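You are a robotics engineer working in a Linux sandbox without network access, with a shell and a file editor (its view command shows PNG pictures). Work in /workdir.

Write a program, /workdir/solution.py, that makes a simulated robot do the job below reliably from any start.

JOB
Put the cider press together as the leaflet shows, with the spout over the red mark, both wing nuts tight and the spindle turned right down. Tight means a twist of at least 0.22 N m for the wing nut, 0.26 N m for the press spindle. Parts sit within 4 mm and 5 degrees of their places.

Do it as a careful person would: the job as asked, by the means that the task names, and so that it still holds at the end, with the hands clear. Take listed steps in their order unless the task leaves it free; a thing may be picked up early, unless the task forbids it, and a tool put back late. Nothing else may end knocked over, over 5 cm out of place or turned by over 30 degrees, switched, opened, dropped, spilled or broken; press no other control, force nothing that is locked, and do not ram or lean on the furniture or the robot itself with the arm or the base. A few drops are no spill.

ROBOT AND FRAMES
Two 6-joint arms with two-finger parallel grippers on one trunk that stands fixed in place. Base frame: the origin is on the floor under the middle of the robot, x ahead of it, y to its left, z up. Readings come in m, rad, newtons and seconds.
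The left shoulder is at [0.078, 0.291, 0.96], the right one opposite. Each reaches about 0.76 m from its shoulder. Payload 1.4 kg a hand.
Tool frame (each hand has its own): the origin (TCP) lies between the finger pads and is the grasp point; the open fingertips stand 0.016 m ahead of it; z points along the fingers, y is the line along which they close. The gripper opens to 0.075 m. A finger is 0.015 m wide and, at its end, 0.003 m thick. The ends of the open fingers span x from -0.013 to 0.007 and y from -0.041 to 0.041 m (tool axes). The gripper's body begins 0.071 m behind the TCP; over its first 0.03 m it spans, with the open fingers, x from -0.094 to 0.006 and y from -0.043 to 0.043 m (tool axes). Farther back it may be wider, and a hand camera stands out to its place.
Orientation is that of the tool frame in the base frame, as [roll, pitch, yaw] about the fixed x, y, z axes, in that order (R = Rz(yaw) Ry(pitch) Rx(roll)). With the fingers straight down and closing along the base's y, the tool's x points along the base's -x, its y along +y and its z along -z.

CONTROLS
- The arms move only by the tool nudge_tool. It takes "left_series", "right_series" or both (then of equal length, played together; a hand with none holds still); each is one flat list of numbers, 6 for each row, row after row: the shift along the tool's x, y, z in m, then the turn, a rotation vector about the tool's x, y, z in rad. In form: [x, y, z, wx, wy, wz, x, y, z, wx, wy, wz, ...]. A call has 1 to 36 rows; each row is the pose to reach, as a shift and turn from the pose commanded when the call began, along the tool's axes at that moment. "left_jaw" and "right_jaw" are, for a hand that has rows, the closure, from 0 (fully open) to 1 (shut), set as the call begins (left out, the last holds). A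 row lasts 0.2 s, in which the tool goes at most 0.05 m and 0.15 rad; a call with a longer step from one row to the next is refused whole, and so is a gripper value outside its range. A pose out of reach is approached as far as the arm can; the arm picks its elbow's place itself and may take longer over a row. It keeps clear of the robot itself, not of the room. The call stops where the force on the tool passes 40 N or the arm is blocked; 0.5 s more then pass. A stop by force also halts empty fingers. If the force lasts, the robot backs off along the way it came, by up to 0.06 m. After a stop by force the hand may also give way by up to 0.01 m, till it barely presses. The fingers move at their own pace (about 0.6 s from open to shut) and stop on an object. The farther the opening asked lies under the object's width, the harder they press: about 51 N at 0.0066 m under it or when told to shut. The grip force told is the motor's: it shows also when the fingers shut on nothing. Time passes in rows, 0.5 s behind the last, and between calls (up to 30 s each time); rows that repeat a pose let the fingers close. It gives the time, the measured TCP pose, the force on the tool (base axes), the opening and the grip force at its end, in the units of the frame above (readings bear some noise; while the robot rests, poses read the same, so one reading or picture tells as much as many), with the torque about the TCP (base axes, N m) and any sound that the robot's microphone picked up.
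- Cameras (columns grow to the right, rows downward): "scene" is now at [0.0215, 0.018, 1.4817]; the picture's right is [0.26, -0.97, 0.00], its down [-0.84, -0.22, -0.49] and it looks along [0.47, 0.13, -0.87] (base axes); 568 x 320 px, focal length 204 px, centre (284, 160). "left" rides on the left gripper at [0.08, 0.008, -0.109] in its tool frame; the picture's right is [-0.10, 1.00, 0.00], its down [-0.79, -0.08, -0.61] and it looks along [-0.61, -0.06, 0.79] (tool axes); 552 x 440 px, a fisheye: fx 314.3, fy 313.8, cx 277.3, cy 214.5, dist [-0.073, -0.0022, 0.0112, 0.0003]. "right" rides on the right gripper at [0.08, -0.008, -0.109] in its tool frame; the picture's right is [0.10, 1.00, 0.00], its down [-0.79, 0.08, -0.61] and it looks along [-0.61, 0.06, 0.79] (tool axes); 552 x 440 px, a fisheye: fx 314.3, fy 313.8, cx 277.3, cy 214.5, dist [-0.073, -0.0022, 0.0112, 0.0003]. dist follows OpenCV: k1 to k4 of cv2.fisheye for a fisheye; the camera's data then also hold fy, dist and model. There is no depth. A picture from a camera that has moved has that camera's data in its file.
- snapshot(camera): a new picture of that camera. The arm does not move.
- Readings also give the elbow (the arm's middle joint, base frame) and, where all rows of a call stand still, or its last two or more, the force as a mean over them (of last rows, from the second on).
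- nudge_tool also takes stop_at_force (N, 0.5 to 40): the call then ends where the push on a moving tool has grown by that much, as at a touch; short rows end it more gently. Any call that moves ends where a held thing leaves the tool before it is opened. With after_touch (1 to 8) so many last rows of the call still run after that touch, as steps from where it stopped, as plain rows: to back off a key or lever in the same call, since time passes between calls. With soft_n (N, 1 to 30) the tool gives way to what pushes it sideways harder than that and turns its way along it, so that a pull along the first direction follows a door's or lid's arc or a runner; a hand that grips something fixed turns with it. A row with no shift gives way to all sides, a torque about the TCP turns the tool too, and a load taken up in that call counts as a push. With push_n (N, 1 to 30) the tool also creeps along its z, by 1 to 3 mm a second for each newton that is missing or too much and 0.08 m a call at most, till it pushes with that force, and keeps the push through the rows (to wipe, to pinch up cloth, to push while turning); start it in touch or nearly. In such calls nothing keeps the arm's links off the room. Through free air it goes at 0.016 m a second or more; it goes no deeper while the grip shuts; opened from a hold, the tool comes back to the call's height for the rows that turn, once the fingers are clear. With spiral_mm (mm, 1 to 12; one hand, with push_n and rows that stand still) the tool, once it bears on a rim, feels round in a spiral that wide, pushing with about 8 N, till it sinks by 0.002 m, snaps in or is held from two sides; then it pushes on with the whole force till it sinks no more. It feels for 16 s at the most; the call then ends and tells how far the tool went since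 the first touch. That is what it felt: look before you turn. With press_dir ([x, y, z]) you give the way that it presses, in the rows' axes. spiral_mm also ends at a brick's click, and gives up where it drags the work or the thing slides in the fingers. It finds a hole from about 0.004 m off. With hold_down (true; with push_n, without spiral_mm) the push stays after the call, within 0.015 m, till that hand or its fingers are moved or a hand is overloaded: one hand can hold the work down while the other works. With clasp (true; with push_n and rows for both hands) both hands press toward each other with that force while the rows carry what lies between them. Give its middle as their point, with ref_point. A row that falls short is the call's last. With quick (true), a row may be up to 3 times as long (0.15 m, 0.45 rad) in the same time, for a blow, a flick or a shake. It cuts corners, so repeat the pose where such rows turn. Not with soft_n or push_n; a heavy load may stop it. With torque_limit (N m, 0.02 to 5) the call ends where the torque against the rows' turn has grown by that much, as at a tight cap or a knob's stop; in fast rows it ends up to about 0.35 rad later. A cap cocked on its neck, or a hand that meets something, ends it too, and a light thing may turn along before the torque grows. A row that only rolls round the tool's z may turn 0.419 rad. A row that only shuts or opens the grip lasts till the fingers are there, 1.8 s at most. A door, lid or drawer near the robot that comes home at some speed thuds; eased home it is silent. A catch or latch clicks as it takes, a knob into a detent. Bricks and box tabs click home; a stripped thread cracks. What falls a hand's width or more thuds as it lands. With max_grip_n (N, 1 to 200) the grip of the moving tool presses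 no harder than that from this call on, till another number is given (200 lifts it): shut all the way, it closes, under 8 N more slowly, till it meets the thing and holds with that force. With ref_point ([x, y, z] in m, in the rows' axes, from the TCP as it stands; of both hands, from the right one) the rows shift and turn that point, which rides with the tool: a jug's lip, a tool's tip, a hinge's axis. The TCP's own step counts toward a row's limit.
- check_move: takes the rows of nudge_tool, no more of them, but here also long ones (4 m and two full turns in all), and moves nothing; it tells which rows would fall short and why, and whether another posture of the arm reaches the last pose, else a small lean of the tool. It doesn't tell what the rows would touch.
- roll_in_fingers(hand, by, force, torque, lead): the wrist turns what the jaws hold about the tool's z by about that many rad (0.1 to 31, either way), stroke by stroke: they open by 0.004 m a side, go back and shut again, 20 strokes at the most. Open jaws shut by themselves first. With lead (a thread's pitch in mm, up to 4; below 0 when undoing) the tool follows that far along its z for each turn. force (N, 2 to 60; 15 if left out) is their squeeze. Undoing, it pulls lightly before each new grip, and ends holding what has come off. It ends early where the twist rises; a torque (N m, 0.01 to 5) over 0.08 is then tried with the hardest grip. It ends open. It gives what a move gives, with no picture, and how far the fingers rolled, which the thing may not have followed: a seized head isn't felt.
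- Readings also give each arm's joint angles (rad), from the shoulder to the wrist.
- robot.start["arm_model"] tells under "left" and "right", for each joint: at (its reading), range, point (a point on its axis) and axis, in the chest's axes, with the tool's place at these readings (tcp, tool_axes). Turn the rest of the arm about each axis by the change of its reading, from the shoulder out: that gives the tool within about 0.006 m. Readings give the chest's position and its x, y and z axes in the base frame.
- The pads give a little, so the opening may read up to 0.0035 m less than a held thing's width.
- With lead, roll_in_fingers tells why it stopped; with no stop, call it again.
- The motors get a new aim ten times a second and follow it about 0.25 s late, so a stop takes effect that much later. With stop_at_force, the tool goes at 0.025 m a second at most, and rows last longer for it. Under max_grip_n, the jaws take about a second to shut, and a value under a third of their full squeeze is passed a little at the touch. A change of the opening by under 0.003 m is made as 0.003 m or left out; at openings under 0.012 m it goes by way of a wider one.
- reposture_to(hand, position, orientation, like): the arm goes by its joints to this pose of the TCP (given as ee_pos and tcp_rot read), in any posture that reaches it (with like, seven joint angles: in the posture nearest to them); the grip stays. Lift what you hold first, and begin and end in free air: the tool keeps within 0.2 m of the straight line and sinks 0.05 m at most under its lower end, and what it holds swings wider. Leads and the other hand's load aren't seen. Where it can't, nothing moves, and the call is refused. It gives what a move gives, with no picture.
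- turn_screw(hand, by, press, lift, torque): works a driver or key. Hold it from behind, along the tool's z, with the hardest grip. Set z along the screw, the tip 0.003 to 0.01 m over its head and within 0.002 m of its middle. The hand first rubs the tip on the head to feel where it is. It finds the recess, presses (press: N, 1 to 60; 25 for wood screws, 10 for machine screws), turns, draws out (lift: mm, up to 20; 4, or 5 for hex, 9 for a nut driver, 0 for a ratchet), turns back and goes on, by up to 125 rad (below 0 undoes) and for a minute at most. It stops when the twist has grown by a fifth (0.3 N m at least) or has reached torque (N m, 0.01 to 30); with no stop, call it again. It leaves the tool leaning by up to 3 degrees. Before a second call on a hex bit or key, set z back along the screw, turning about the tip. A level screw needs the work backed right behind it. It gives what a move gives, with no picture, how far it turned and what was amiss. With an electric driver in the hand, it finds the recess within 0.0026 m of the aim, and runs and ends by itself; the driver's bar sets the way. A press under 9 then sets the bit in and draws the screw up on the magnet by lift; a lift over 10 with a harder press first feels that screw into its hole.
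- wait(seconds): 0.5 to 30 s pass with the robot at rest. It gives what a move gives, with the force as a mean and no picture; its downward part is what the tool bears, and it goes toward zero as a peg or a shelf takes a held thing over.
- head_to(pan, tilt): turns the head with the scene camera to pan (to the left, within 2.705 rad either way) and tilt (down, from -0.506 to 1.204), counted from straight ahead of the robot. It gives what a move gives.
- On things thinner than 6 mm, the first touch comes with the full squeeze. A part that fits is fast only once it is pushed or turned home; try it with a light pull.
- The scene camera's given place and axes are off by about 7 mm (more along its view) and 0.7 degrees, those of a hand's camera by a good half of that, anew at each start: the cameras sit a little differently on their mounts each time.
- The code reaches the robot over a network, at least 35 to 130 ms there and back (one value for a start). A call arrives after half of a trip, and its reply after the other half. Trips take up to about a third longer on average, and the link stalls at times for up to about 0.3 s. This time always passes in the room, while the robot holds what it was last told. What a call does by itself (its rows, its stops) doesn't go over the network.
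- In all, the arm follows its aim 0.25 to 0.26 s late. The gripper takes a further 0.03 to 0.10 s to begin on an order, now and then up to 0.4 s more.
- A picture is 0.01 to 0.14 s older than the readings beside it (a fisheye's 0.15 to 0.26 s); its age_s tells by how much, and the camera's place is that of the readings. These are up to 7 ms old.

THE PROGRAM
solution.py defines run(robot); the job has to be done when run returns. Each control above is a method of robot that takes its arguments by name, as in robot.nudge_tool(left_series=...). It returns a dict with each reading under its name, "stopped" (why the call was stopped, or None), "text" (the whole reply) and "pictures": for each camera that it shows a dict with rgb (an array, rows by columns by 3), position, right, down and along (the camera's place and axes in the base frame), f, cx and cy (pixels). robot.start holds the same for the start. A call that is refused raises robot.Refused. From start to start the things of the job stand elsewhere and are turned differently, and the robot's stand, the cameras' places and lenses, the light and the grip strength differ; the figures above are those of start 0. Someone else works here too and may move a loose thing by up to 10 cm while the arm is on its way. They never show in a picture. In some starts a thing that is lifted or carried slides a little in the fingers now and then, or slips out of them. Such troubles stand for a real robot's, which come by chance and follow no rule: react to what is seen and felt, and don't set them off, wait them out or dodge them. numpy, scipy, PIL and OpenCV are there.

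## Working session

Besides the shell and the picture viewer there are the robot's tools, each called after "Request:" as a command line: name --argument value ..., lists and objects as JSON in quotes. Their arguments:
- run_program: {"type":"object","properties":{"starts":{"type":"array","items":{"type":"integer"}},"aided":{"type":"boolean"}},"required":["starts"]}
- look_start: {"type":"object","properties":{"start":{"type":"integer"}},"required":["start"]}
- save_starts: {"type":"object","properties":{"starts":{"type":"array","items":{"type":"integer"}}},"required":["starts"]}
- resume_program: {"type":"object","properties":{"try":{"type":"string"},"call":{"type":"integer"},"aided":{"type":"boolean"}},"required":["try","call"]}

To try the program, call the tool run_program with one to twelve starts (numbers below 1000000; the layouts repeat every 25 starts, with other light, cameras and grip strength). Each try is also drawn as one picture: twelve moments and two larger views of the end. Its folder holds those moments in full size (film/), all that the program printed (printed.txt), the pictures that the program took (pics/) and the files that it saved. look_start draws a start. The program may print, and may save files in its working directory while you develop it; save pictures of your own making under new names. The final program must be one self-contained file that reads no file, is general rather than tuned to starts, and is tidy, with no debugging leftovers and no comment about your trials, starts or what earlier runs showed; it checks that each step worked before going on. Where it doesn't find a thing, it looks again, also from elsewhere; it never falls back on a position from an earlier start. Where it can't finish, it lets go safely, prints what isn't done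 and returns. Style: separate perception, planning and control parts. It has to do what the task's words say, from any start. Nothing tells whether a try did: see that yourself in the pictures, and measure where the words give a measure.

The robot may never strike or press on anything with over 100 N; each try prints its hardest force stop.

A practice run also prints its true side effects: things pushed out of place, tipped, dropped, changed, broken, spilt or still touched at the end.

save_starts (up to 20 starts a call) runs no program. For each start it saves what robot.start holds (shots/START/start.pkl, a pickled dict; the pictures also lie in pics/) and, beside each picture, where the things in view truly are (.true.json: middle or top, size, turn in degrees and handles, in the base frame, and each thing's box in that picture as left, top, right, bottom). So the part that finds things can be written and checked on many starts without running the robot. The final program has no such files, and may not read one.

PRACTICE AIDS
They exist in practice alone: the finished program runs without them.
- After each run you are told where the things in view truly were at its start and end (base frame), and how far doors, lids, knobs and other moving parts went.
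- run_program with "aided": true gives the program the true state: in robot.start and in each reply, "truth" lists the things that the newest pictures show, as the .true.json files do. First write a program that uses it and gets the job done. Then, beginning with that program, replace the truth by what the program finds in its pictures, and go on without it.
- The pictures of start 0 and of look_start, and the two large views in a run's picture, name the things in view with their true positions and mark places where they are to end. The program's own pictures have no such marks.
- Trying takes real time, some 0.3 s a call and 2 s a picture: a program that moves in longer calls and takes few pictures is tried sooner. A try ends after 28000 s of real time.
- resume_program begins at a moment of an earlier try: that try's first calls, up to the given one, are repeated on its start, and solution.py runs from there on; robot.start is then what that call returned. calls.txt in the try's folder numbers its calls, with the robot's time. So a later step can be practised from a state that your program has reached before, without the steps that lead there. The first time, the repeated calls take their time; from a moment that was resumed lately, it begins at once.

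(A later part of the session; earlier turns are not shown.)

```bash
cd /workdir && cat src/20_perception.py
```

```text
# ======================================================================== perception

class Picture:
    """A camera's picture, with the strength of its edges in each direction."""

    def __init__(self, data):
        self.rgb = np.ascontiguousarray(data["rgb"])
        self.focal = np.array([data["f"], data.get("fy", data["f"])], float)
        self.centre = np.array([data["cx"], data["cy"]], float)
        self.dist = np.asarray(data["dist"], float) if data.get("model") == "fisheye" else None
        axes = np.array([data["right"], data["down"], data["along"]], float).T
        self.given = pose(Rotation.from_matrix(axes).as_matrix(), data["position"])
        image = cv2.GaussianBlur(self.rgb.astype(np.float32), (0, 0), 0.6)
        level = cv2.GaussianBlur(image.mean(2), (0, 0), 6) + 25
        gx, gy = (cv2.Scharr(image, cv2.CV_32F, *d) / (32 * level[..., None]) for d in ((1, 0), (0, 1)))
        self.sharp = np.dstack([(gx * gx).mean(2), (gx * gy).mean(2), (gy * gy).mean(2)])
        self.soft = 2 * cv2.GaussianBlur(self.sharp, (0, 0), 1.5)
        self.usable = np.zeros(level.shape, bool)
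        self.usable[3:-3, 3:-3] = True
        if self.dist is not None:
            v, u = np.indices(level.shape)
            self.usable &= np.hypot(u - self.centre[0], v - self.centre[1]) < 0.93 * self.focal[0]

    def project(self, X):
        """Pixels of points given in the camera's axes."""
        if self.dist is None:
            return X[..., :2] / np.maximum(X[..., 2:], 1e-3) * self.focal + self.centre
        r = np.hypot(X[..., 0], X[..., 1]) + 1e-9
        angle = np.minimum(np.arctan2(r, X[..., 2]), 1.6)
        a2, k = angle * angle, self.dist
        scale = angle * (1 + a2 * (k[0] + a2 * (k[1] + a2 * (k[2] + a2 * k[3])))) / r
        return X[..., :2] * scale[..., None] * self.focal + self.centre

    def rays(self, pixels):
        xy = (np.asarray(pixels, float) - self.centre) / self.focal
        if self.dist is not None:
            xy = cv2.fisheye.undistortPoints(xy.reshape(-1, 1, 2), np.eye(3), self.dist).reshape(xy.shape)
        return unit(np.concatenate([xy, np.ones_like(xy[..., :1])], -1))

    def leave_out(self, shape, eye_pose, grow):
        """Bars the pixels that a shape covers; eye_pose is the camera's pose in the shape's axes."""
        height, width = self.usable.shape
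        v, u = np.mgrid[0:height:2, 0:width:2] + 0.5
        far = apply(eye_pose, self.rays(np.stack([u, v], -1).reshape(-1, 2)))
        covered = shape.hides(eye_pose[:3, 3], far, grow).reshape(u.shape)
        self.usable &= ~covered.repeat(2, 0).repeat(2, 1)[:height, :width]

    def shows(self, pixels):
        u, v = np.rint(pixels[..., 0]).astype(int), np.rint(pixels[..., 1]).astype(int)
        return self.usable[np.clip(v, 0, self.usable.shape[0] - 1), np.clip(u, 0, self.usable.shape[1] - 1)]

    def strength(self, pixels, normal, soft=False):
        """Contrast across the given directions, less that along them."""
        J = cv2.remap(self.soft if soft else self.sharp, pixels.astype(np.float32), None, cv2.INTER_LINEAR)
        nx, ny = normal[..., 0].astype(np.float32), normal[..., 1].astype(np.float32)
        across = np.maximum(J[..., 0] * nx * nx + 2 * J[..., 1] * nx * ny + J[..., 2] * ny * ny, 0)
        return np.maximum(np.sqrt(across) - 0.7 * np.sqrt(np.maximum(J[..., 0] + J[..., 2] - across, 0)), 0)

    def normals(self, X, tangent):
        pixels = self.project(X)
        along = unit(self.project(X + 1e-4 * tangent) - pixels)
        return pixels, np.stack([-along[..., 1], along[..., 0]], -1)


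class Outline:
    """The edges of a shape that a picture should show when the shape has about the pose M in the camera's axes."""

    def __init__(self, picture, shape, M, others=()):
        self.picture, self.shape = picture, shape
        eye = inv(M)[:3, 3]
        X, tangent = shape.edges(eye)
        seen = picture.shows(picture.project(apply(M, X)))
        X, tangent = X[seen], tangent[seen]
        seen = ~shape.hides(eye, X)
        for other, N in others:
            a, b = apply(M, shape.middle), apply(N, other.middle)
            if norm(unit(a) - unit(b)) < 1.2 * (shape.radius / norm(a) + other.radius / norm(b)):
                seen &= ~other.hides(inv(N)[:3, 3], apply(inv(N) @ M, X), -0.0002)
        self.X, self.tangent = X[seen], tangent[seen]

    def __len__(self):
        return len(self.X)

    def match(self, M, reach):
        """For each sample: its pixel and normal, the offset of the likeliest edge within reach, and its weight."""
        pixels, normal = self.picture.normals(apply(M, self.X), self.tangent @ M[:3, :3].T)
        steps = np.arange(-reach - 0.5, reach + 0.51, 0.5)
        profile = self.picture.strength(pixels[:, None] + steps[:, None] * normal[:, None], normal[:, None])
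        inner = profile[:, 1:-1]
        clear = ((inner > profile[:, :-2]) & (inner >= profile[:, 2:])) * inner ** 2 / (inner ** 2 + 0.02 ** 2)
        k = (clear * inner ** 0.25 * np.exp(-0.5 * (steps[1:-1] / (0.6 * reach)) ** 2)).argmax(1)
        i = np.arange(len(k))
        a, b, c = profile[i, k], profile[i, k + 1], profile[i, k + 2]
        offset = steps[k + 1] + 0.25 * (a - c) / np.minimum(a - 2 * b + c, -1e-9)
        return pixels, normal, np.where(clear[i, k] > 0, offset, 0), clear[i, k]

    def support(self, M):
        """The share of the outline that lies on edges of the picture."""
        if len(self) < 8:
            return 0.0
        _, _, offset, weight = self.match(M, 1.5)
        return float((weight * np.exp(-0.5 * (offset / 0.7) ** 2)).mean())

    def normal_equations(self, M, reach):
        """Information matrix and vector for a twist of the shape in its own axes."""
        pixels, normal, offset, weight = self.match(M, reach)
        nudged = self.picture.project(apply(M, self.X[None] + 1e-5 * np.eye(3)[:, None]))
        slope = ((nudged - pixels) * normal).sum(-1).T / 1e-5
        J = np.hstack([slope, np.cross(self.X, slope)])
        weight = weight / (1 + (offset / (0.4 * reach)) ** 2) ** 2 / 1.2 ** 2
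        H, g = J.T @ (J * weight[:, None]), J.T @ (weight * offset)
        view = apply(M, self.shape.middle) @ M[:3, :3]
        bias = np.diag([(0.0006 * norm(view)) ** 2] * 3 + [(0.0008 * norm(view) / self.shape.radius) ** 2] * 3)
        bias[:3, :3] += np.outer(view, view) * (0.0008 * norm(view) / self.shape.radius) ** 2
        about = adjoint(pose(p=self.shape.middle))
        damping = np.linalg.inv(np.eye(6) + H @ about @ bias @ about.T)
        return damping @ H, damping @ g

    def refine(self, M, covariance, reaches=(4, 3, 2, 1.5)):
        """The pose near M that fits the picture best, moving only as the covariance allows."""
        root, moved = matrix_root(covariance), np.zeros(6)
        for reach in reaches if len(self) >= 8 else ():
            H, g = self.normal_equations(M @ from_twist(root @ moved), reach)
            moved += np.linalg.solve(np.eye(6) + root.T @ H @ root, root.T @ g - moved)
        return M @ from_twist(root @ moved)


def search_twists(picture, X, tangent, M, covariance, keep=4, draws=3000):
    """Tries random twists of edge samples that have the pose M; returns the few that meet the most edges."""
    thin = max(1, len(X) // 120)
    X, tangent = X[::thin], tangent[::thin]
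    _, normal = picture.normals(apply(M, X), tangent @ M[:3, :3].T)
    rng, root = np.random.default_rng(0), matrix_root(covariance)

    def score(draws, soft):
        pixels = picture.project(apply(M @ from_twist(draws @ root.T), X))
        strength = picture.strength(pixels, normal[None], soft) * picture.shows(pixels)
        return (strength / (strength + 0.03)).mean(1) - 0.003 * (draws ** 2).sum(1)

    tried = 1.2 * rng.standard_normal((draws, 6)) * np.minimum(np.arange(draws) / 100, 1)[:, None]
    best = tried[np.argsort(-score(tried, True))[:3 * keep]]
    for scale, soft in ((0.25, True), (0.1, False)):
        near = best[:, None] + scale * rng.standard_normal((80, 6)) * (np.arange(80) > 0)[:, None]
        scores = score(near.reshape(-1, 6), soft).reshape(len(best), -1)
        best = near[np.arange(len(best)), scores.argmax(1)][np.argsort(-scores.max(1))]
    return best[:keep] @ root.T


def pixel_spread(picture, X, M, covariance):
    """How far, in pixels, the points may lie from where they are expected."""
    X = X[::max(1, len(X) // 20)]
    moved = picture.project(apply(M @ from_twist(matrix_root(covariance).T), X)) - picture.project(apply(M, X))
    return float(np.sqrt((moved ** 2).sum((0, 2)).mean()))


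def find_mount(side, nominal, pictures):
    """Where the hand's camera truly sits on the gripper, from pictures of the open fingers."""
    M = inv(nominal)
    shape = finger_outline(side, nominal[:3, 3])
    outlines = [Outline(picture, shape, M) for picture in pictures]
    view = nominal[:3, 2]
    loose = np.diag([0.003 ** 2] * 3 + [0.0] * 3)
    loose[:3, :3] += 0.005 ** 2 * np.outer(view, view)
    fits = []
    for outline in outlines:
        for twist in search_twists(outline.picture, outline.X, outline.tangent, M, loose, keep=3):
            fits.append(outline.refine(M @ from_twist(twist), loose))
    M = max(fits, key=lambda fit: sum(outline.support(fit) for outline in outlines))
    for reach in (2, 1.5, 1.5):
        H, g = map(sum, zip(*(outline.normal_equations(M, reach) for outline in outlines)))
        M = M @ pose(p=np.linalg.solve(H[:3, :3] + np.eye(3), g[:3]))
    return inv(M)


class Body:
    """A thing on the table or in a hand. While a hand holds it, its pose is given in that tool's axes."""

    def __init__(self, kind, block):
        self.kind, self.shape, self.block = kind, SHAPES[kind], block
        self.pose, self.hand = None, None
        self.support = None         # how well the last picture bore the pose out; None if it didn't show the thing
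        self.fitted = kind == "frame"   # whether it is part of the press by now


def resting(lateral, yaw, height=0.0001, tilt=0.001):
    """The spread of the pose of a thing that stands on something."""
    return np.array([lateral, lateral, height, tilt, tilt, yaw])


class World:
    """One Kalman filter over the faults of the arms and of the head camera, and the poses of all things."""

    KINDS = ("frame", "leaflet", "pan", "basket", "beam", "rest", "board", "board", "block", "spindle", "pad", "nut", "nut")
    AGREES = 0.33

    def __init__(self):
        self.arms = {side: Kinematics(side) for side in ("left", "right")}
        self.mounts, self.joints, self.openings = {}, {}, {}
        self.head_fault, self.ground = np.eye(4), np.zeros((0, 2))
        n = len(Kinematics.FAULT_SPREAD)
        self.blocks = {"left": slice(0, n), "right": slice(n, 2 * n), "scene": slice(2 * n, 2 * n + 6)}
        self.bodies = [Body(kind, slice(2 * n + 6 * i, 2 * n + 6 * i + 6)) for i, kind in enumerate(self.KINDS, 1)]
        self.covariance = np.diag(np.r_[Kinematics.FAULT_SPREAD, Kinematics.FAULT_SPREAD, 0.005, 0.005, 0.01,
                                        [0.01] * 3, np.zeros(6 * len(self.bodies))] ** 2)

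    def all(self, kind):
        return [body for body in self.bodies if body.kind == kind]

    def __getitem__(self, kind):
        return self.all(kind)[0]

    def known(self):
        return [body for body in self.bodies if body.pose is not None]

    def tool(self, side):
        return self.arms[side].true_chain(self.joints[side])[-1]

    def load(self, side):
        return next((body for body in self.bodies if body.hand == side), None)

    def table(self):
        """The part of the table that is surely there, as half planes: what lies between the things on it."""
        points = np.vstack([self.ground] + [apply(body.pose, body.shape.bulk)[:, :2] for body in self.known()
                                            if not body.hand])
        hull = ConvexHull(points)
        self.ground = points[hull.vertices]
        return hull.equations

    def place_of(self, body):
        return self.tool(body.hand) @ body.pose if body.hand else body.pose

    def put(self, body, T, spread, hand=None):
        """Forgets what was known of the body's pose, and starts again from this one."""
        body.pose, body.hand = T, hand
        self.covariance[body.block] = self.covariance[:, body.block] = 0
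        self.loosen(body, spread)

    def loosen(self, body, spread, about=(0, 0, 0)):
        A = adjoint(pose(p=about))
        self.covariance[body.block, body.block] += A @ np.diag(np.square(spread)) @ A.T

    def shake(self, body, spread):
        """Allows for a shift of the body; the parts of the press shift together."""
        slope = np.zeros((len(self.covariance), 6))
        for other in self.known():
            if other is body or (other.fitted and body.fitted):
                slope[other.block] = adjoint(inv(other.pose) @ body.pose)
        self.covariance += slope @ np.diag(np.square(spread)) @ slope.T

    def arm_moved(self, side, q, opening):
        """Takes new readings. Joints that have turned may have taken up their slack the other way."""
        if side in self.joints:
            kept = np.exp(-np.abs(q - self.joints[side]) / 0.15)
            slack = np.arange(len(self.covariance))[self.blocks[side]][Kinematics.SLACK]
            self.arms[side].faults[Kinematics.SLACK] *= kept
            self.covariance[slack] *= kept[:, None]
            self.covariance[:, slack] *= kept
            self.covariance[slack, slack] += (1 - kept ** 2) * Kinematics.FAULT_SPREAD[Kinematics.SLACK] ** 2
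        self.joints[side], self.openings[side] = q, opening

    def camera(self, name, picture):
        """The camera's pose, and how its twist depends on the filter's state."""
        slope = np.zeros((6, len(self.covariance)))
        if name == "scene":
            slope[:, self.blocks[name]] = np.eye(6)
            return picture.given @ self.head_fault, slope
        arm = self.arms[name]
        trials = arm.faults + 1e-6 * np.eye(len(arm.faults) + 1, len(arm.faults), -1)
        poses = arm.true_chain(self.joints[name], trials)[-1] @ self.mounts[name]
        slope[:, self.blocks[name]] = to_twist(inv(poses[0]) @ poses[1:]).T / 1e-6
        return poses[0], slope

    def expected(self, name, picture):
        """For each known body: its pose in the camera's axes, and how its twist depends on the filter's state."""
        C, camera_slope = self.camera(name, picture)
        result = {}
        for body in self.known():
            M = inv(self.mounts[name]) @ body.pose if body.hand == name else inv(C) @ self.place_of(body)
            slope = -adjoint(inv(M)) @ camera_slope * (body.hand != name)
            slope[:, body.block] += np.eye(6)
            result[body] = M, slope
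        return result

    def _correct(self, step):
        for side, arm in self.arms.items():
            arm.faults = arm.faults + step[self.blocks[side]]
        self.head_fault = self.head_fault @ from_twist(step[self.blocks["scene"]])
        for body in self.known():
            body.pose = body.pose @ from_twist(step[body.block])

    def _outline(self, picture, body, M, expected):
        others = [(other.shape, N) for other, (N, _) in expected.items() if other is not body]
        return Outline(picture, body.shape, M, others)

    def _best_fit(self, picture, body, expected):
        """The body's best pose in the picture within what the filter allows, with its outline and support."""
        M, slope = expected[body]
        covariance = slope @ self.covariance @ slope.T
        outline = self._outline(picture, body, M, expected)
        if len(outline) < 20:
            return M, outline, None
        spread = pixel_spread(picture, outline.X, M, covariance)
        twists = [np.zeros(6)]
        if spread > 1.2:
            draws = int(np.clip(150 * spread ** 2, 500, 12000))
            twists += list(search_twists(picture, outline.X, outline.tangent, M, covariance, draws=draws))
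        fits = [outline.refine(M @ from_twist(twist), covariance, (3, 2, 1.5)) for twist in twists]
        M = max(fits, key=outline.support)
        if spread > 3:
            outline = self._outline(picture, body, M, expected)
        M = outline.refine(M, covariance, (2, 1.5, 1.5))
        return M, outline, outline.support(M)

    def _doubt(self, picture, body, expected):
        """Allows for a larger shift of the body if the picture fits clearly better that way."""
        near = self._best_fit(picture, body, expected)[2]
        kept = self.covariance.copy()
        if body.hand:
            self.loosen(body, [0.003] * 3 + [0.12] * 3, inv(body.pose)[:3, 3])
        else:
            self.shake(body, resting(0.005, 0.002 / body.shape.radius + 0.02))
        wide = self._best_fit(picture, body, expected)[2]
        if near is None or wide is None or wide < max(near + 0.07, self.AGREES):
            self.covariance = kept

    def observe(self, name, picture, doubted=()):
        """Fits the known things to a picture one by one, best known and largest first, and learns from each fit."""
        expected = self.expected(name, picture)
        for body in doubted:
            self._doubt(picture, body, expected)

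        def rank(body):
            M, slope = expected[body]
            own = np.sqrt(np.trace(self.covariance[body.block, body.block][:3, :3]))
            return (own + 0.003) * norm(apply(M, body.shape.middle)) / body.shape.radius

        for body in sorted(expected, key=rank):
            body.support = None
            M, slope = expected[body]
            if body.hand not in (None, name) or body.shape.radius < 0.03 * norm(apply(M, body.shape.middle)):
                continue
            fit, outline, body.support = self._best_fit(picture, body, expected)
            if body.support is None or body.support < self.AGREES:
                continue
            H, g = outline.normal_equations(fit, 1.5)
            spread = self.covariance @ slope.T
            gain = spread @ np.linalg.inv(np.eye(6) + H @ slope @ spread)
            self._correct(gain @ (g + H @ to_twist(inv(M) @ fit)))
            self.covariance -= gain @ H @ spread.T
            self.covariance = (self.covariance + self.covariance.T) / 2
            expected = self.expected(name, picture)
        picture.pose = self.camera(name, picture)[0]
```

```bash
cd /workdir && cat src/30_planning.py
```

```text
# ======================================================================== planning

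Grasp = namedtuple("Grasp", "pose width opening cost")      # the pose is the tool's, in the part's axes
Move = namedtuple("Move", "side grasp goal final")
HOVER = 0.015                                               # how far above its way in a carried part arrives
LIFT = 0.03                                                 # how far a part is raised before it is carried
GOOD = 3.0                                                  # a move that costs less is taken without a search for relays
STEP = 10 * DEG                                             # strokes are planned in such steps
BACK = 0.04                                                 # how far the hand comes and goes along its fingers
WALL = 0.675                                                # the room is known to be free up to this y


def select(grasps, index):
    return Grasp(*(field[index] for field in grasps))


def hand_room(shape, tools, opening):
    """How far the hand is from a shape, for tool poses in the shape's axes."""
    centres = apply(tools, HAND_BALLS[:, :3] + np.multiply.outer(np.multiply.outer(opening, HAND_BALLS[:, 4]), EY))
    return (shape.distance(centres.reshape(-1, 3)).reshape(centres.shape[:-1]) - HAND_BALLS[:, 3]).min(-1)


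@functools.cache
def grasps_of(kind):
    """All grasps of a kind of part, from every side from which the hand gets at a pinch."""
    found = []
    for point, axis, width, cost in PINCHES[kind]:
        across = EX if abs(axis[2]) > 0.5 else EZ
        for y, depth in itertools.product((axis, -axis), (0.012, 0.0095, 0.007, 0.003)):
            tools = pose(np.stack([np.cross(y, across), y, across], 1), point) @ turn(EY, np.arange(48) * np.pi / 24)
            tools = tools @ shift(0.0005, 0, -depth)
            opening = min(OPEN, width + 0.016)
            free = hand_room(SHAPES[kind], tools, width + 0.002) > -0.0005
            for back in (0, 0.01, 0.02):
                free &= hand_room(SHAPES[kind], tools @ shift(z=-back), opening) > 0.0015
            found += [(tool, width, opening, cost + 50 * depth) for tool in tools[free]]
    return Grasp(*map(np.array, zip(*found)))


def seats(world, body):
    """The poses that a part may have in the press, and from how far above them its way is narrow."""
    frame = world["frame"].pose

    def on(base, height, count):
        at = (base.pose @ shift(z=height))[:3, 3]
        return upright(*at, yaw_of(frame) + np.arange(count) * 2 * np.pi / count)

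    if body.kind == "pan":
        return on(world["frame"], BASE_TOP, 1), 0.008
    if body.kind == "basket":
        return on(world["pan"], PAN_FLOOR, 20), 0.008
    if body.kind == "board":
        poses = on(world["basket"], PULP, 2)
        taken = [other.pose for other in world.all("board") if other.fitted and other is not body]
        return (poses[gap(poses, taken[0])[1] > np.pi / 2] if taken else poses), 0.02
    if body.kind == "block":
        return on(world["frame"], BASE_TOP + PAN_FLOOR + PULP + BOARD_TOP, 2), 0.0
    if body.kind == "pad":
        return on(world["block"], RECESS, 24), 0.004
    if body.kind == "beam":
        return on(world["frame"], SHOULDER, 2), 0.026
    if body.kind == "spindle":
        return on(world["beam"], BEAM_TOP, 24), 0.0
    taken = [other.pose[:3, 3] for other in world.all("nut") if other.fitted and other is not body]
    rods = [(frame @ shift(x, 0, ROD_TOP))[:3, 3] for x in (-ROD_X, ROD_X)]
    return np.vstack([upright(*rod, np.arange(24) * np.pi / 12) for rod in rods
                      if all(norm(rod - other) > 0.05 for other in taken)]), 0.0


class Planner:
    """Finds grasps, resting places and free ways, from what the world model holds."""

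    def __init__(self, world):
        self.world = world
        self.rng = np.random.default_rng(0)

    # ---- room

    def room(self, X, without=(), side=None, sight=0.08):
        """How far each point is from the table, the things, the robot and the other arm; exact up to sight."""
        flat = X.reshape(-1, 3)
        least = np.minimum(flat[:, 2] - TABLE, WALL - flat[:, 1])
        near = flat[:, 0] < 0.27
        least[near] = np.minimum(least[near], PLATFORM.distance(flat[near]))
        sight = np.broadcast_to(sight, X.shape[:-1]).ravel()
        for body in self.world.known():
            if body not in without:
                T = self.world.place_of(body)
                near = norm(flat - apply(T, body.shape.middle)) < body.shape.radius + sight
                if near.any():
                    least[near] = np.minimum(least[near], body.shape.distance(apply(inv(T), flat[near])))
        for other in set(self.world.arms) - {side} if side else ():
            centres, sizes, _ = self.world.arms[other].balls(self.world.joints[other], OPEN)
            for centre, size in zip(centres[sizes > 0.025], sizes[sizes > 0.025]):
                least = np.minimum(least, norm(flat - centre) - size - 0.07)
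        return least.reshape(X.shape[:-1])

    def clearance(self, side, q, opening, load=None):
        """How much room the arm has at these joint angles, with the body that it may hold."""
        centres, radii, tool = self.world.arms[side].balls(q, opening)
        radii = radii + 0.03 * norm(centres - tool[..., None, :3, 3])
        least = (self.room(centres, [load], side, radii + 0.02) - radii).min(-1)
        if load:
            least = np.minimum(least, self.room(apply(tool @ load.pose, load.shape.bulk), [load], side, 0.02).min(-1))
        return least

    def rate(self, side, stations, opening, without, least_ease=1.0):
        """The cost of each series of tool poses; infinite where one is out of reach or touches something."""
        arm, cost = self.world.arms[side], np.full(len(stations), np.inf)
        left = np.flatnonzero(stations[:, 0, 2, 2] < 0.1)
        if len(left):
            left = left[arm.ideal_joints(stations[left])[1].min(1) > -0.04]
        if len(left):
            q, margin = arm.joints(stations[left], 1)
            reached = margin.min(1) > 0.06 * least_ease
            left, q, margin = left[reached], q[reached], margin.min(1)[reached]
        if len(left):
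            centres, radii, tools = arm.balls(q, np.broadcast_to(opening, len(stations))[left, None])
            needed = 0.0007 + 0.05 * np.maximum(norm(centres - tools[..., None, :3, 3]) - 0.02, 0)
            ease = ((self.room(centres, without, None, radii + 0.03) - radii) / needed).min((1, 2))
            lean = np.pi - tilt_of(stations[left, 0])
            cost[left] = np.where(ease > least_ease, 1 / np.minimum(ease, 5) + 0.03 / margin + 0.4 * lean ** 2, np.inf)
        return cost

    # ---- grasps and moves

    def rate_grasps(self, side, body, grasps, poses, rise=LIFT, least_ease=1.0):
        """For each pose of the body and each grasp, the cost of taking it up there or of setting it down."""
        tools = (poses[:, None] @ grasps.pose).reshape(-1, 4, 4)
        stations = np.stack([tools, shift(z=rise) @ tools, tools @ shift(z=-BACK / 2), tools @ shift(z=-BACK)], 1)
        cost = self.rate(side, stations, np.tile(grasps.opening, len(poses)), [body], least_ease)
        return cost.reshape(len(poses), len(grasps.pose))

    def shortlist(self, grasps, cost, count):
        """Good grasps, spread over all that work, and their costs."""
        order = np.argsort(cost + self.rng.uniform(0, 0.7, len(cost)))[:count]
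        order = order[np.isfinite(cost[order])]
        return select(grasps, order), cost[order]

    def best_move(self, body, picks, poses, rise):
        """The cheapest way to bring the body to each of the poses: its cost, and the move."""
        costs, moves = np.full(len(poses), np.inf), [None] * len(poses)
        for side, (grasps, cost) in picks.items():
            total = cost + self.rate_grasps(side, body, grasps, poses, rise)
            for i in np.flatnonzero(total.min(1, initial=np.inf) < costs):
                costs[i], moves[i] = total[i].min(), Move(side, select(grasps, total[i].argmin()), poses[i], False)
        return costs, moves

    def free_spots(self, body, count):
        """Poses in which the body would stand clear of everything, on a part of the table that is surely there."""
        x, y, yaw = self.rng.uniform([0.24, -0.3, -np.pi], [0.6, 0.5, np.pi], (3000, 3)).T
        poses = upright(x, y, TABLE, yaw)
        points = apply(poses, body.shape.bulk) * [1, 1, 0] + (TABLE + 0.012) * EZ
        table = self.world.table()
        inside = (points[..., :2] @ table[:, :2].T + table[:, 2]).max((1, 2)) < 0
        poses, points = poses[inside], points[inside]
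        free = np.full(len(poses), 0.04)
        for other in self.world.known():
            if other is not body:
                local = apply(inv(other.pose), points.reshape(-1, 3))
                free = np.minimum(free, other.shape.distance(local).reshape(len(poses), -1).min(1))
        order = np.argsort(-free + self.rng.uniform(0, 0.015, len(free)))
        return poses[order[free[order] > 0.012][:count]]

    def transfer(self, body, goals, rise):
        """The next move of the body: straight to one of the goals, or to a spot from which it gets there."""
        grasps, sides = grasps_of(body.kind), list(self.world.arms)
        here = {side: self.rate_grasps(side, body, grasps, body.pose[None], rise if body.fitted else LIFT)[0]
                + grasps.cost for side in sides}
        picks = {side: self.shortlist(grasps, here[side], 4000 // len(goals)) for side in sides}
        costs, moves = self.best_move(body, picks, goals, rise)
        best, move = costs.min(), moves[costs.argmin()]
        move = move and move._replace(final=True)
        if best < GOOD or not any(len(cost) for _, cost in picks.values()):
            return move
        picks = {side: self.shortlist(grasps, here[side], 60) for side in sides}
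        few = self.rng.permutation(len(grasps.cost))[:12000 // len(goals)]
        there = {side: self.rate_grasps(side, body, select(grasps, few), goals, rise).min(0) + grasps.cost[few]
                 for side in sides}
        onward = {side: self.shortlist(select(grasps, few), there[side], 60) for side in sides}
        spots = self.free_spots(body, 150)
        first, moves = self.best_move(body, picks, spots, LIFT)
        usable = np.flatnonzero(np.isfinite(first))
        second = self.best_move(body, onward, spots[usable], LIFT)[0]
        total = np.minimum(0.3 * first[usable] + second + 0.5, first[usable] + 50)
        return moves[usable[total.argmin()]] if len(usable) and total.min() < best else move

    def best_place(self, body, grasp, poses, rise):
        """Which of the poses suits the body as it now sits in the hand; None if the hand gets it to none."""
        held = Grasp(*(np.array([field]) for field in grasp._replace(pose=inv(body.pose))))
        cost = self.rate_grasps(body.hand, body, held, poses, rise, 0.2)[:, 0]
        return cost.argmin() if np.isfinite(cost).any() else None


    def strokes(self, side, body, grasps, T, least_ease=1.0):
        """For each grasp, how far it turns the body clockwise from the pose T, and the stroke's cost."""
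        run, total = np.zeros(len(grasps.pose), int), self.rate_grasps(side, body, grasps, T[None], 0, least_ease)[0]
        left = np.flatnonzero(np.isfinite(total))
        for step in range(1, 19):
            if len(left):
                cost = self.rate_grasps(side, body, select(grasps, left), T[None] @ turn(EZ, -step * STEP), 0, least_ease)[0]
                left, cost = left[np.isfinite(cost)], cost[np.isfinite(cost)]
                run[left], total[left] = step, total[left] + cost
        return run * STEP, total / (run + 1) + grasps.cost


class Route:
    """The search for a way of one arm that is clear of everything. A vessel in the hand stays upright."""

    WEIGHTS = np.array([0.55, 0.55, 0.4, 0.28, 0.2, 0.14])      # about how far the hand moves for each joint's turn

    def __init__(self, planner, side, goal, opening):
        self.planner, self.side, self.opening, self.rng = planner, side, opening, planner.rng
        self.arm, self.load = planner.world.arms[side], planner.world.load(side)
        self.level = self.load is not None and self.load.kind in ("pan", "basket")
        self.ends = np.array([planner.world.joints[side], goal])
        self.end_room = planner.clearance(side, self.ends, opening, self.load)
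        self.end_tools = self.arm.true_chain(self.ends)[-1]

    def _way(self, a, b):
        """The free beginning of the straight way from a to b, and whether that is all of it."""
        q = np.linspace(a, b, int(100 * np.abs(b - a) @ self.WEIGHTS) + 3)
        good = np.ones(len(q), bool)
        if self.level:
            poses = between(*(self.arm.true_chain(q[[0, -1]])[-1] @ self.load.pose), np.linspace(0, 1, len(q)))
            q, margin = self.arm.joints(poses @ inv(self.load.pose), 2)
            good = (margin > 0.005) & (np.abs(np.diff(q, axis=0, prepend=q[:1])).max(1) < 0.2)
        distance, angle = gap(self.arm.true_chain(q)[-1][:, None], self.end_tools)
        needed = np.minimum((self.end_room - 0.002 + 0.12 * (distance + 0.1 * angle)).min(1), 0.016)
        good &= self.planner.clearance(self.side, q, self.opening, self.load) > needed
        return (q[1:], True) if good[1:].all() else (q[1:max(1, good[1:].argmin() - 1)], False)

    def _waypoints(self, count):
        share = np.clip(self.rng.uniform(-0.6, 1.6, count), 0, 1)[:, None]
        tools = self.arm.true_chain(self.ends[0] + share * (self.ends[1] - self.ends[0]))[-1]
        scale = self.rng.uniform(0.2, 1, (count, 1))
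        moved = scale * (self.rng.normal(0, 0.08, (count, 3)) + [0, 0, 0.1])
        if self.level:
            poses = tools @ self.load.pose
            yaw = yaw_of(poses) + scale[:, 0] ** 2 * self.rng.normal(0, 0.8, count)
            tools = upright(*(poses[:, :3, 3] + moved).T, yaw) @ inv(self.load.pose)
        else:
            turned = rotation(scale ** 2 * self.rng.normal(0, 0.3, (count, 3)))
            tools = pose(turned @ tools[:, :3, :3], tools[:, :3, 3] + moved)
        q, margin = self.arm.joints(tools, 1)
        q = q[margin > 0.03]
        return q[self.planner.clearance(self.side, q, self.opening, self.load) > 0.008]

    def _grow(self, tree, target):
        """Extends the nearest path of the tree toward the target."""
        path = min(tree, key=lambda path: np.abs(path[-1] - target) @ self.WEIGHTS)
        way, whole = self._way(path[-1], target)
        if len(way):
            tree.append(np.vstack([path, way]))
        return np.vstack([path, way]), whole

    def _shorten(self, path):
        for _ in range(25):
            i, j = np.sort(np.clip(self.rng.integers(-len(path) // 4, len(path) * 5 // 4, 2), 0, len(path) - 1))
            way, whole = self._way(path[i], path[j])
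            if whole and len(way) < j - i:
                path = np.vstack([path[:i + 1], way, path[j + 1:]])
        return path

    def find(self):
        """Closely spaced joint angles from here to the goal."""
        way, whole = self._way(*self.ends)
        if whole:
            return way
        trees = [[self.ends[:1]], [self.ends[1:]]]
        for i, waypoint in enumerate(self._waypoints(1500)):
            one, _ = self._grow(trees[i % 2], waypoint)
            other, whole = self._grow(trees[1 - i % 2], one[-1])
            if whole:
                path = np.vstack([one, other[-2::-1]])
                return self._shorten(path[::-1] if i % 2 else path)[1:]
        raise Trouble(f"no free way for the {self.side} arm")
```

```bash
cd /workdir && cat src/40_control.py src/50_job.py
```

```text
# ======================================================================== control

class Hand:
    """One arm with its gripper and camera. Poses are true ones, unless they are called readings or aims."""

    def __init__(self, robot, world, side):
        self.robot, self.world, self.side = robot, world, side
        self.arm = world.arms[side]
        self._read(robot.start)
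        self.aim = self.reading
        self.nominal_mount = inv(self.reading) @ Picture(robot.start["pictures"][side]).given

    @property
    def tool(self):
        return self.world.tool(self.side)

    @property
    def joints(self):
        return self.world.joints[self.side]

    def _read(self, reply):
        def value(name):
            return np.array(reply[f"{self.side}_{name}"], float)

        self.reply = reply
        self.reading = pose(Rotation.from_euler("xyz", value("tcp_rot")).as_matrix(), value("ee_pos"))
        self.force, self.moment, self.opening = value("force"), value("moment"), float(value("gripper_width"))
        self.world.arm_moved(self.side, self.arm.ideal_joints(self.reading)[0], self.opening)

    def readings_for(self, T):
        q, margin = self.arm.joints(T)
        if np.min(margin) < 0:
            raise Trouble(f"a pose is out of the {self.side} arm's reach")
        return self.arm.chain(q)[-1]

    def send(self, aims, opening=None, **options):
        """Runs through the aims, one a row. Returns why the robot stopped, or None."""
        if opening is not None:
            options[f"{self.side}_jaw"] = float(np.clip(1 - opening / OPEN, 0, 1))
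        for first in range(0, len(aims), 36):
            part = np.asarray(aims[first:first + 36])
            options[f"{self.side}_series"] = to_twist(inv(self.aim) @ part).ravel().tolist()
            self._read(self.robot.nudge_tool(**options))
            distance, angle = gap(part[-1], self.reading)
            astray = distance > 0.025 or angle > 0.3
            self.aim = self.reading if self.reply["stopped"] or astray or "push_n" in options else part[-1]
            if self.reply["stopped"] or astray:
                return self.reply["stopped"] or "the arm fell short"
        return None

    def paced(self, aims, speed, rests=1):
        """Picks rows from closely spaced aims: at most that many m a row, with a gentle start and end."""
        aims = np.concatenate([self.aim[None], aims])
        distance, angle = gap(aims[:-1], aims[1:])
        progress = np.r_[0, np.cumsum(np.maximum(distance / speed, angle / min(4 * speed, 0.12)))]
        count = int(np.ceil(progress[-1])) + (progress[-1] > 0.4) or 1
        steps = np.minimum(np.minimum(np.arange(count), np.arange(count)[::-1]) + 1, 2)
        rows = []
        for at in np.cumsum(steps) / steps.sum() * progress[-1]:
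            i = min(np.searchsorted(progress, at, "right"), len(aims) - 1)
            rows.append(between(aims[i - 1], aims[i], min(1, (at - progress[i - 1]) / (progress[i] - progress[i - 1] + 1e-12))))
        return rows + [aims[-1]] * rests

    def travel(self, path, speed=0.04, opening=None):
        """Goes through closely spaced joint angles in free air."""
        stopped = self.send(self.paced(self.arm.chain(path)[-1], speed), opening)
        if stopped:
            raise Trouble(f"the {self.side} arm was stopped on its way: {stopped}")
        self.trim()

    def trim(self):
        """In free air, what the reading is off the aim is partly sag or drift; this takes it into account."""
        self.aim = between(self.aim, self.reading, 0.6)

    def slide(self, T, speed=0.01, **options):
        """Goes straight to a pose. Returns why the robot stopped, or None."""
        aims = between(self.aim, self.readings_for(T), np.linspace(0, 1, 11)[1:])
        return self.send(self.paced(aims, speed), **options)

    def glide(self, T, speed=0.015, tolerance=np.inf, about=(0, 0, 0), **options):
        """Goes straight to a pose through free air, and corrects until a point of the tool is near enough."""
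        for _ in range(3):
            stopped = self.slide(T, speed, **options)
            if stopped:
                raise Trouble(f"the {self.side} hand met something: {stopped}")
            self.trim()
            if norm(apply(self.tool, about) - apply(T, about)) < tolerance:
                break

    def grip(self, opening, **options):
        self.send([self.aim], opening, **options)

    def press(self, force, rows=3, **options):
        """Creeps straight down till the tool pushes with that force."""
        down = (-EZ @ self.tool[:3, :3]).tolist()
        return self.send([self.aim] * rows, push_n=force, press_dir=down, **options)

    def look(self):
        picture = Picture(self.robot.snapshot(camera=self.side)["pictures"][self.side])
        self.reading = picture.given @ inv(self.nominal_mount)
        self.world.arm_moved(self.side, self.arm.ideal_joints(self.reading)[0], self.opening)
        return picture


# ======================================================================== the job

class Assembly:
    """The steps of the job, each checked by the cameras before the next begins."""

    def __init__(self, robot):
        self.robot, self.world = robot, World()
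        self.hands = {side: Hand(robot, self.world, side) for side in self.world.arms}
        self.planner = Planner(self.world)

    # ---- getting about

    def look(self, hand, *doubted):
        picture = hand.look()
        picture.leave_out(gripper_shape(hand.opening), self.world.mounts[hand.side], 0.0015)
        self.world.observe(hand.side, picture, doubted)
        return picture

    def go(self, hand, T, opening=None):
        q, margin = hand.arm.joints(T)
        if margin < 0:
            raise Trouble(f"a pose is out of the {hand.side} arm's reach")
        path = Route(self.planner, hand.side, q, hand.opening if opening is None else opening).find()
        hand.travel(path, 0.025 if self.world.load(hand.side) else 0.04, opening)

    def park(self, hand):
        T = hand.arm.overhead(0.22, 0.5 * hand.arm.sign, 1.06)
        if gap(hand.tool, T)[0] > 0.05:
            self.go(hand, T, OPEN)

    def use(self, side):
        """The hand of that side, with the other one out of its way."""
        for hand in self.hands.values():
            if hand.side != side:
                self.park(hand)
        return self.hands[side]

    # ---- taking and placing

    def seen(self, body):
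        return body.support is not None and body.support >= World.AGREES

    def pick(self, hand, body, grasp):
        self.go(hand, body.pose @ grasp.pose @ shift(z=-BACK), grasp.opening)
        self.world.loosen(body, resting(0.001, 0.02))
        self.look(hand, body)
        if not self.seen(body):
            raise Trouble(f"the {body.kind} isn't where it was")
        hand.glide(body.pose @ grasp.pose @ shift(z=-BACK / 2))
        hand.glide(body.pose @ grasp.pose, 0.008)
        self.look(hand, body)
        if gap(hand.tool, body.pose @ grasp.pose)[0] > 0.0015:
            hand.glide(body.pose @ grasp.pose, tolerance=0.0015)
        hand.grip(0)
        if abs(hand.opening - grasp.width + 0.001) > 0.004:
            raise Trouble(f"the fingers didn't get the {body.kind}")
        body.fitted = False
        self.world.put(body, inv(hand.tool) @ body.pose, [0.0005] * 3 + [0.005] * 3, hand.side)
        self.world.loosen(body, [0.001] * 3 + [0.03] * 3, grasp.pose[:3, 3])
        hand.glide(shift(z=LIFT) @ hand.tool, 0.008)
        self.check_load(hand, body)

    def check_load(self, hand, body, *doubted):
        self.look(hand, body, *doubted)
        if not self.seen(body):
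            raise Trouble(f"the {body.kind} isn't in the hand as it should be")

    def hold_over(self, hand, body, goal, entry):
        """Carries the body to just above the way into its goal, a function that gives the newest estimate."""
        self.go(hand, shift(z=entry + HOVER) @ goal() @ inv(body.pose))
        self.world.loosen(body, [0.0007] * 3 + [0.02] * 3, inv(body.pose)[:3, 3])
        self.check_load(hand, body, self.world["frame"])
        for _ in range(3):
            hand.glide(shift(z=entry + 0.004) @ goal() @ inv(body.pose), 0.008, 0.001, body.pose[:3, 3])
            self.check_load(hand, body)
            if norm((self.world.place_of(body) - goal())[:2, 3]) < 0.001:
                break

    def let_go(self, hand, body, grasp):
        self.world.put(body, self.world.place_of(body), [0.0012] * 3 + [0.015] * 3)
        self.world.shake(self.world["frame"], resting(0.001, 0.01))
        hand.grip(grasp.opening)
        hand.glide(hand.tool @ shift(z=-BACK), 0.012)
        self.look(hand, self.world["frame"], body)

    def set_down(self, hand, body, grasp, goal, entry):
        self.hold_over(hand, body, goal, entry)
        hand.slide(shift(z=-0.001) @ goal() @ inv(body.pose), 0.005)
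        self.let_go(hand, body, grasp)

    def fit(self, body):
        for _ in range(4):
            goals, entry = seats(self.world, body)
            move = self.planner.transfer(body, goals, entry + HOVER)
            hand = self.use(move.side)
            self.pick(hand, body, move.grasp)
            index = self.planner.best_place(body, move.grasp, goals, entry + HOVER) if move.final else None
            if index is not None:
                self.set_down(hand, body, move.grasp, lambda: seats(self.world, body)[0][index], entry)
                body.fitted = True
                return
            self.set_down(hand, body, move.grasp, lambda: move.goal, 0.0)
```

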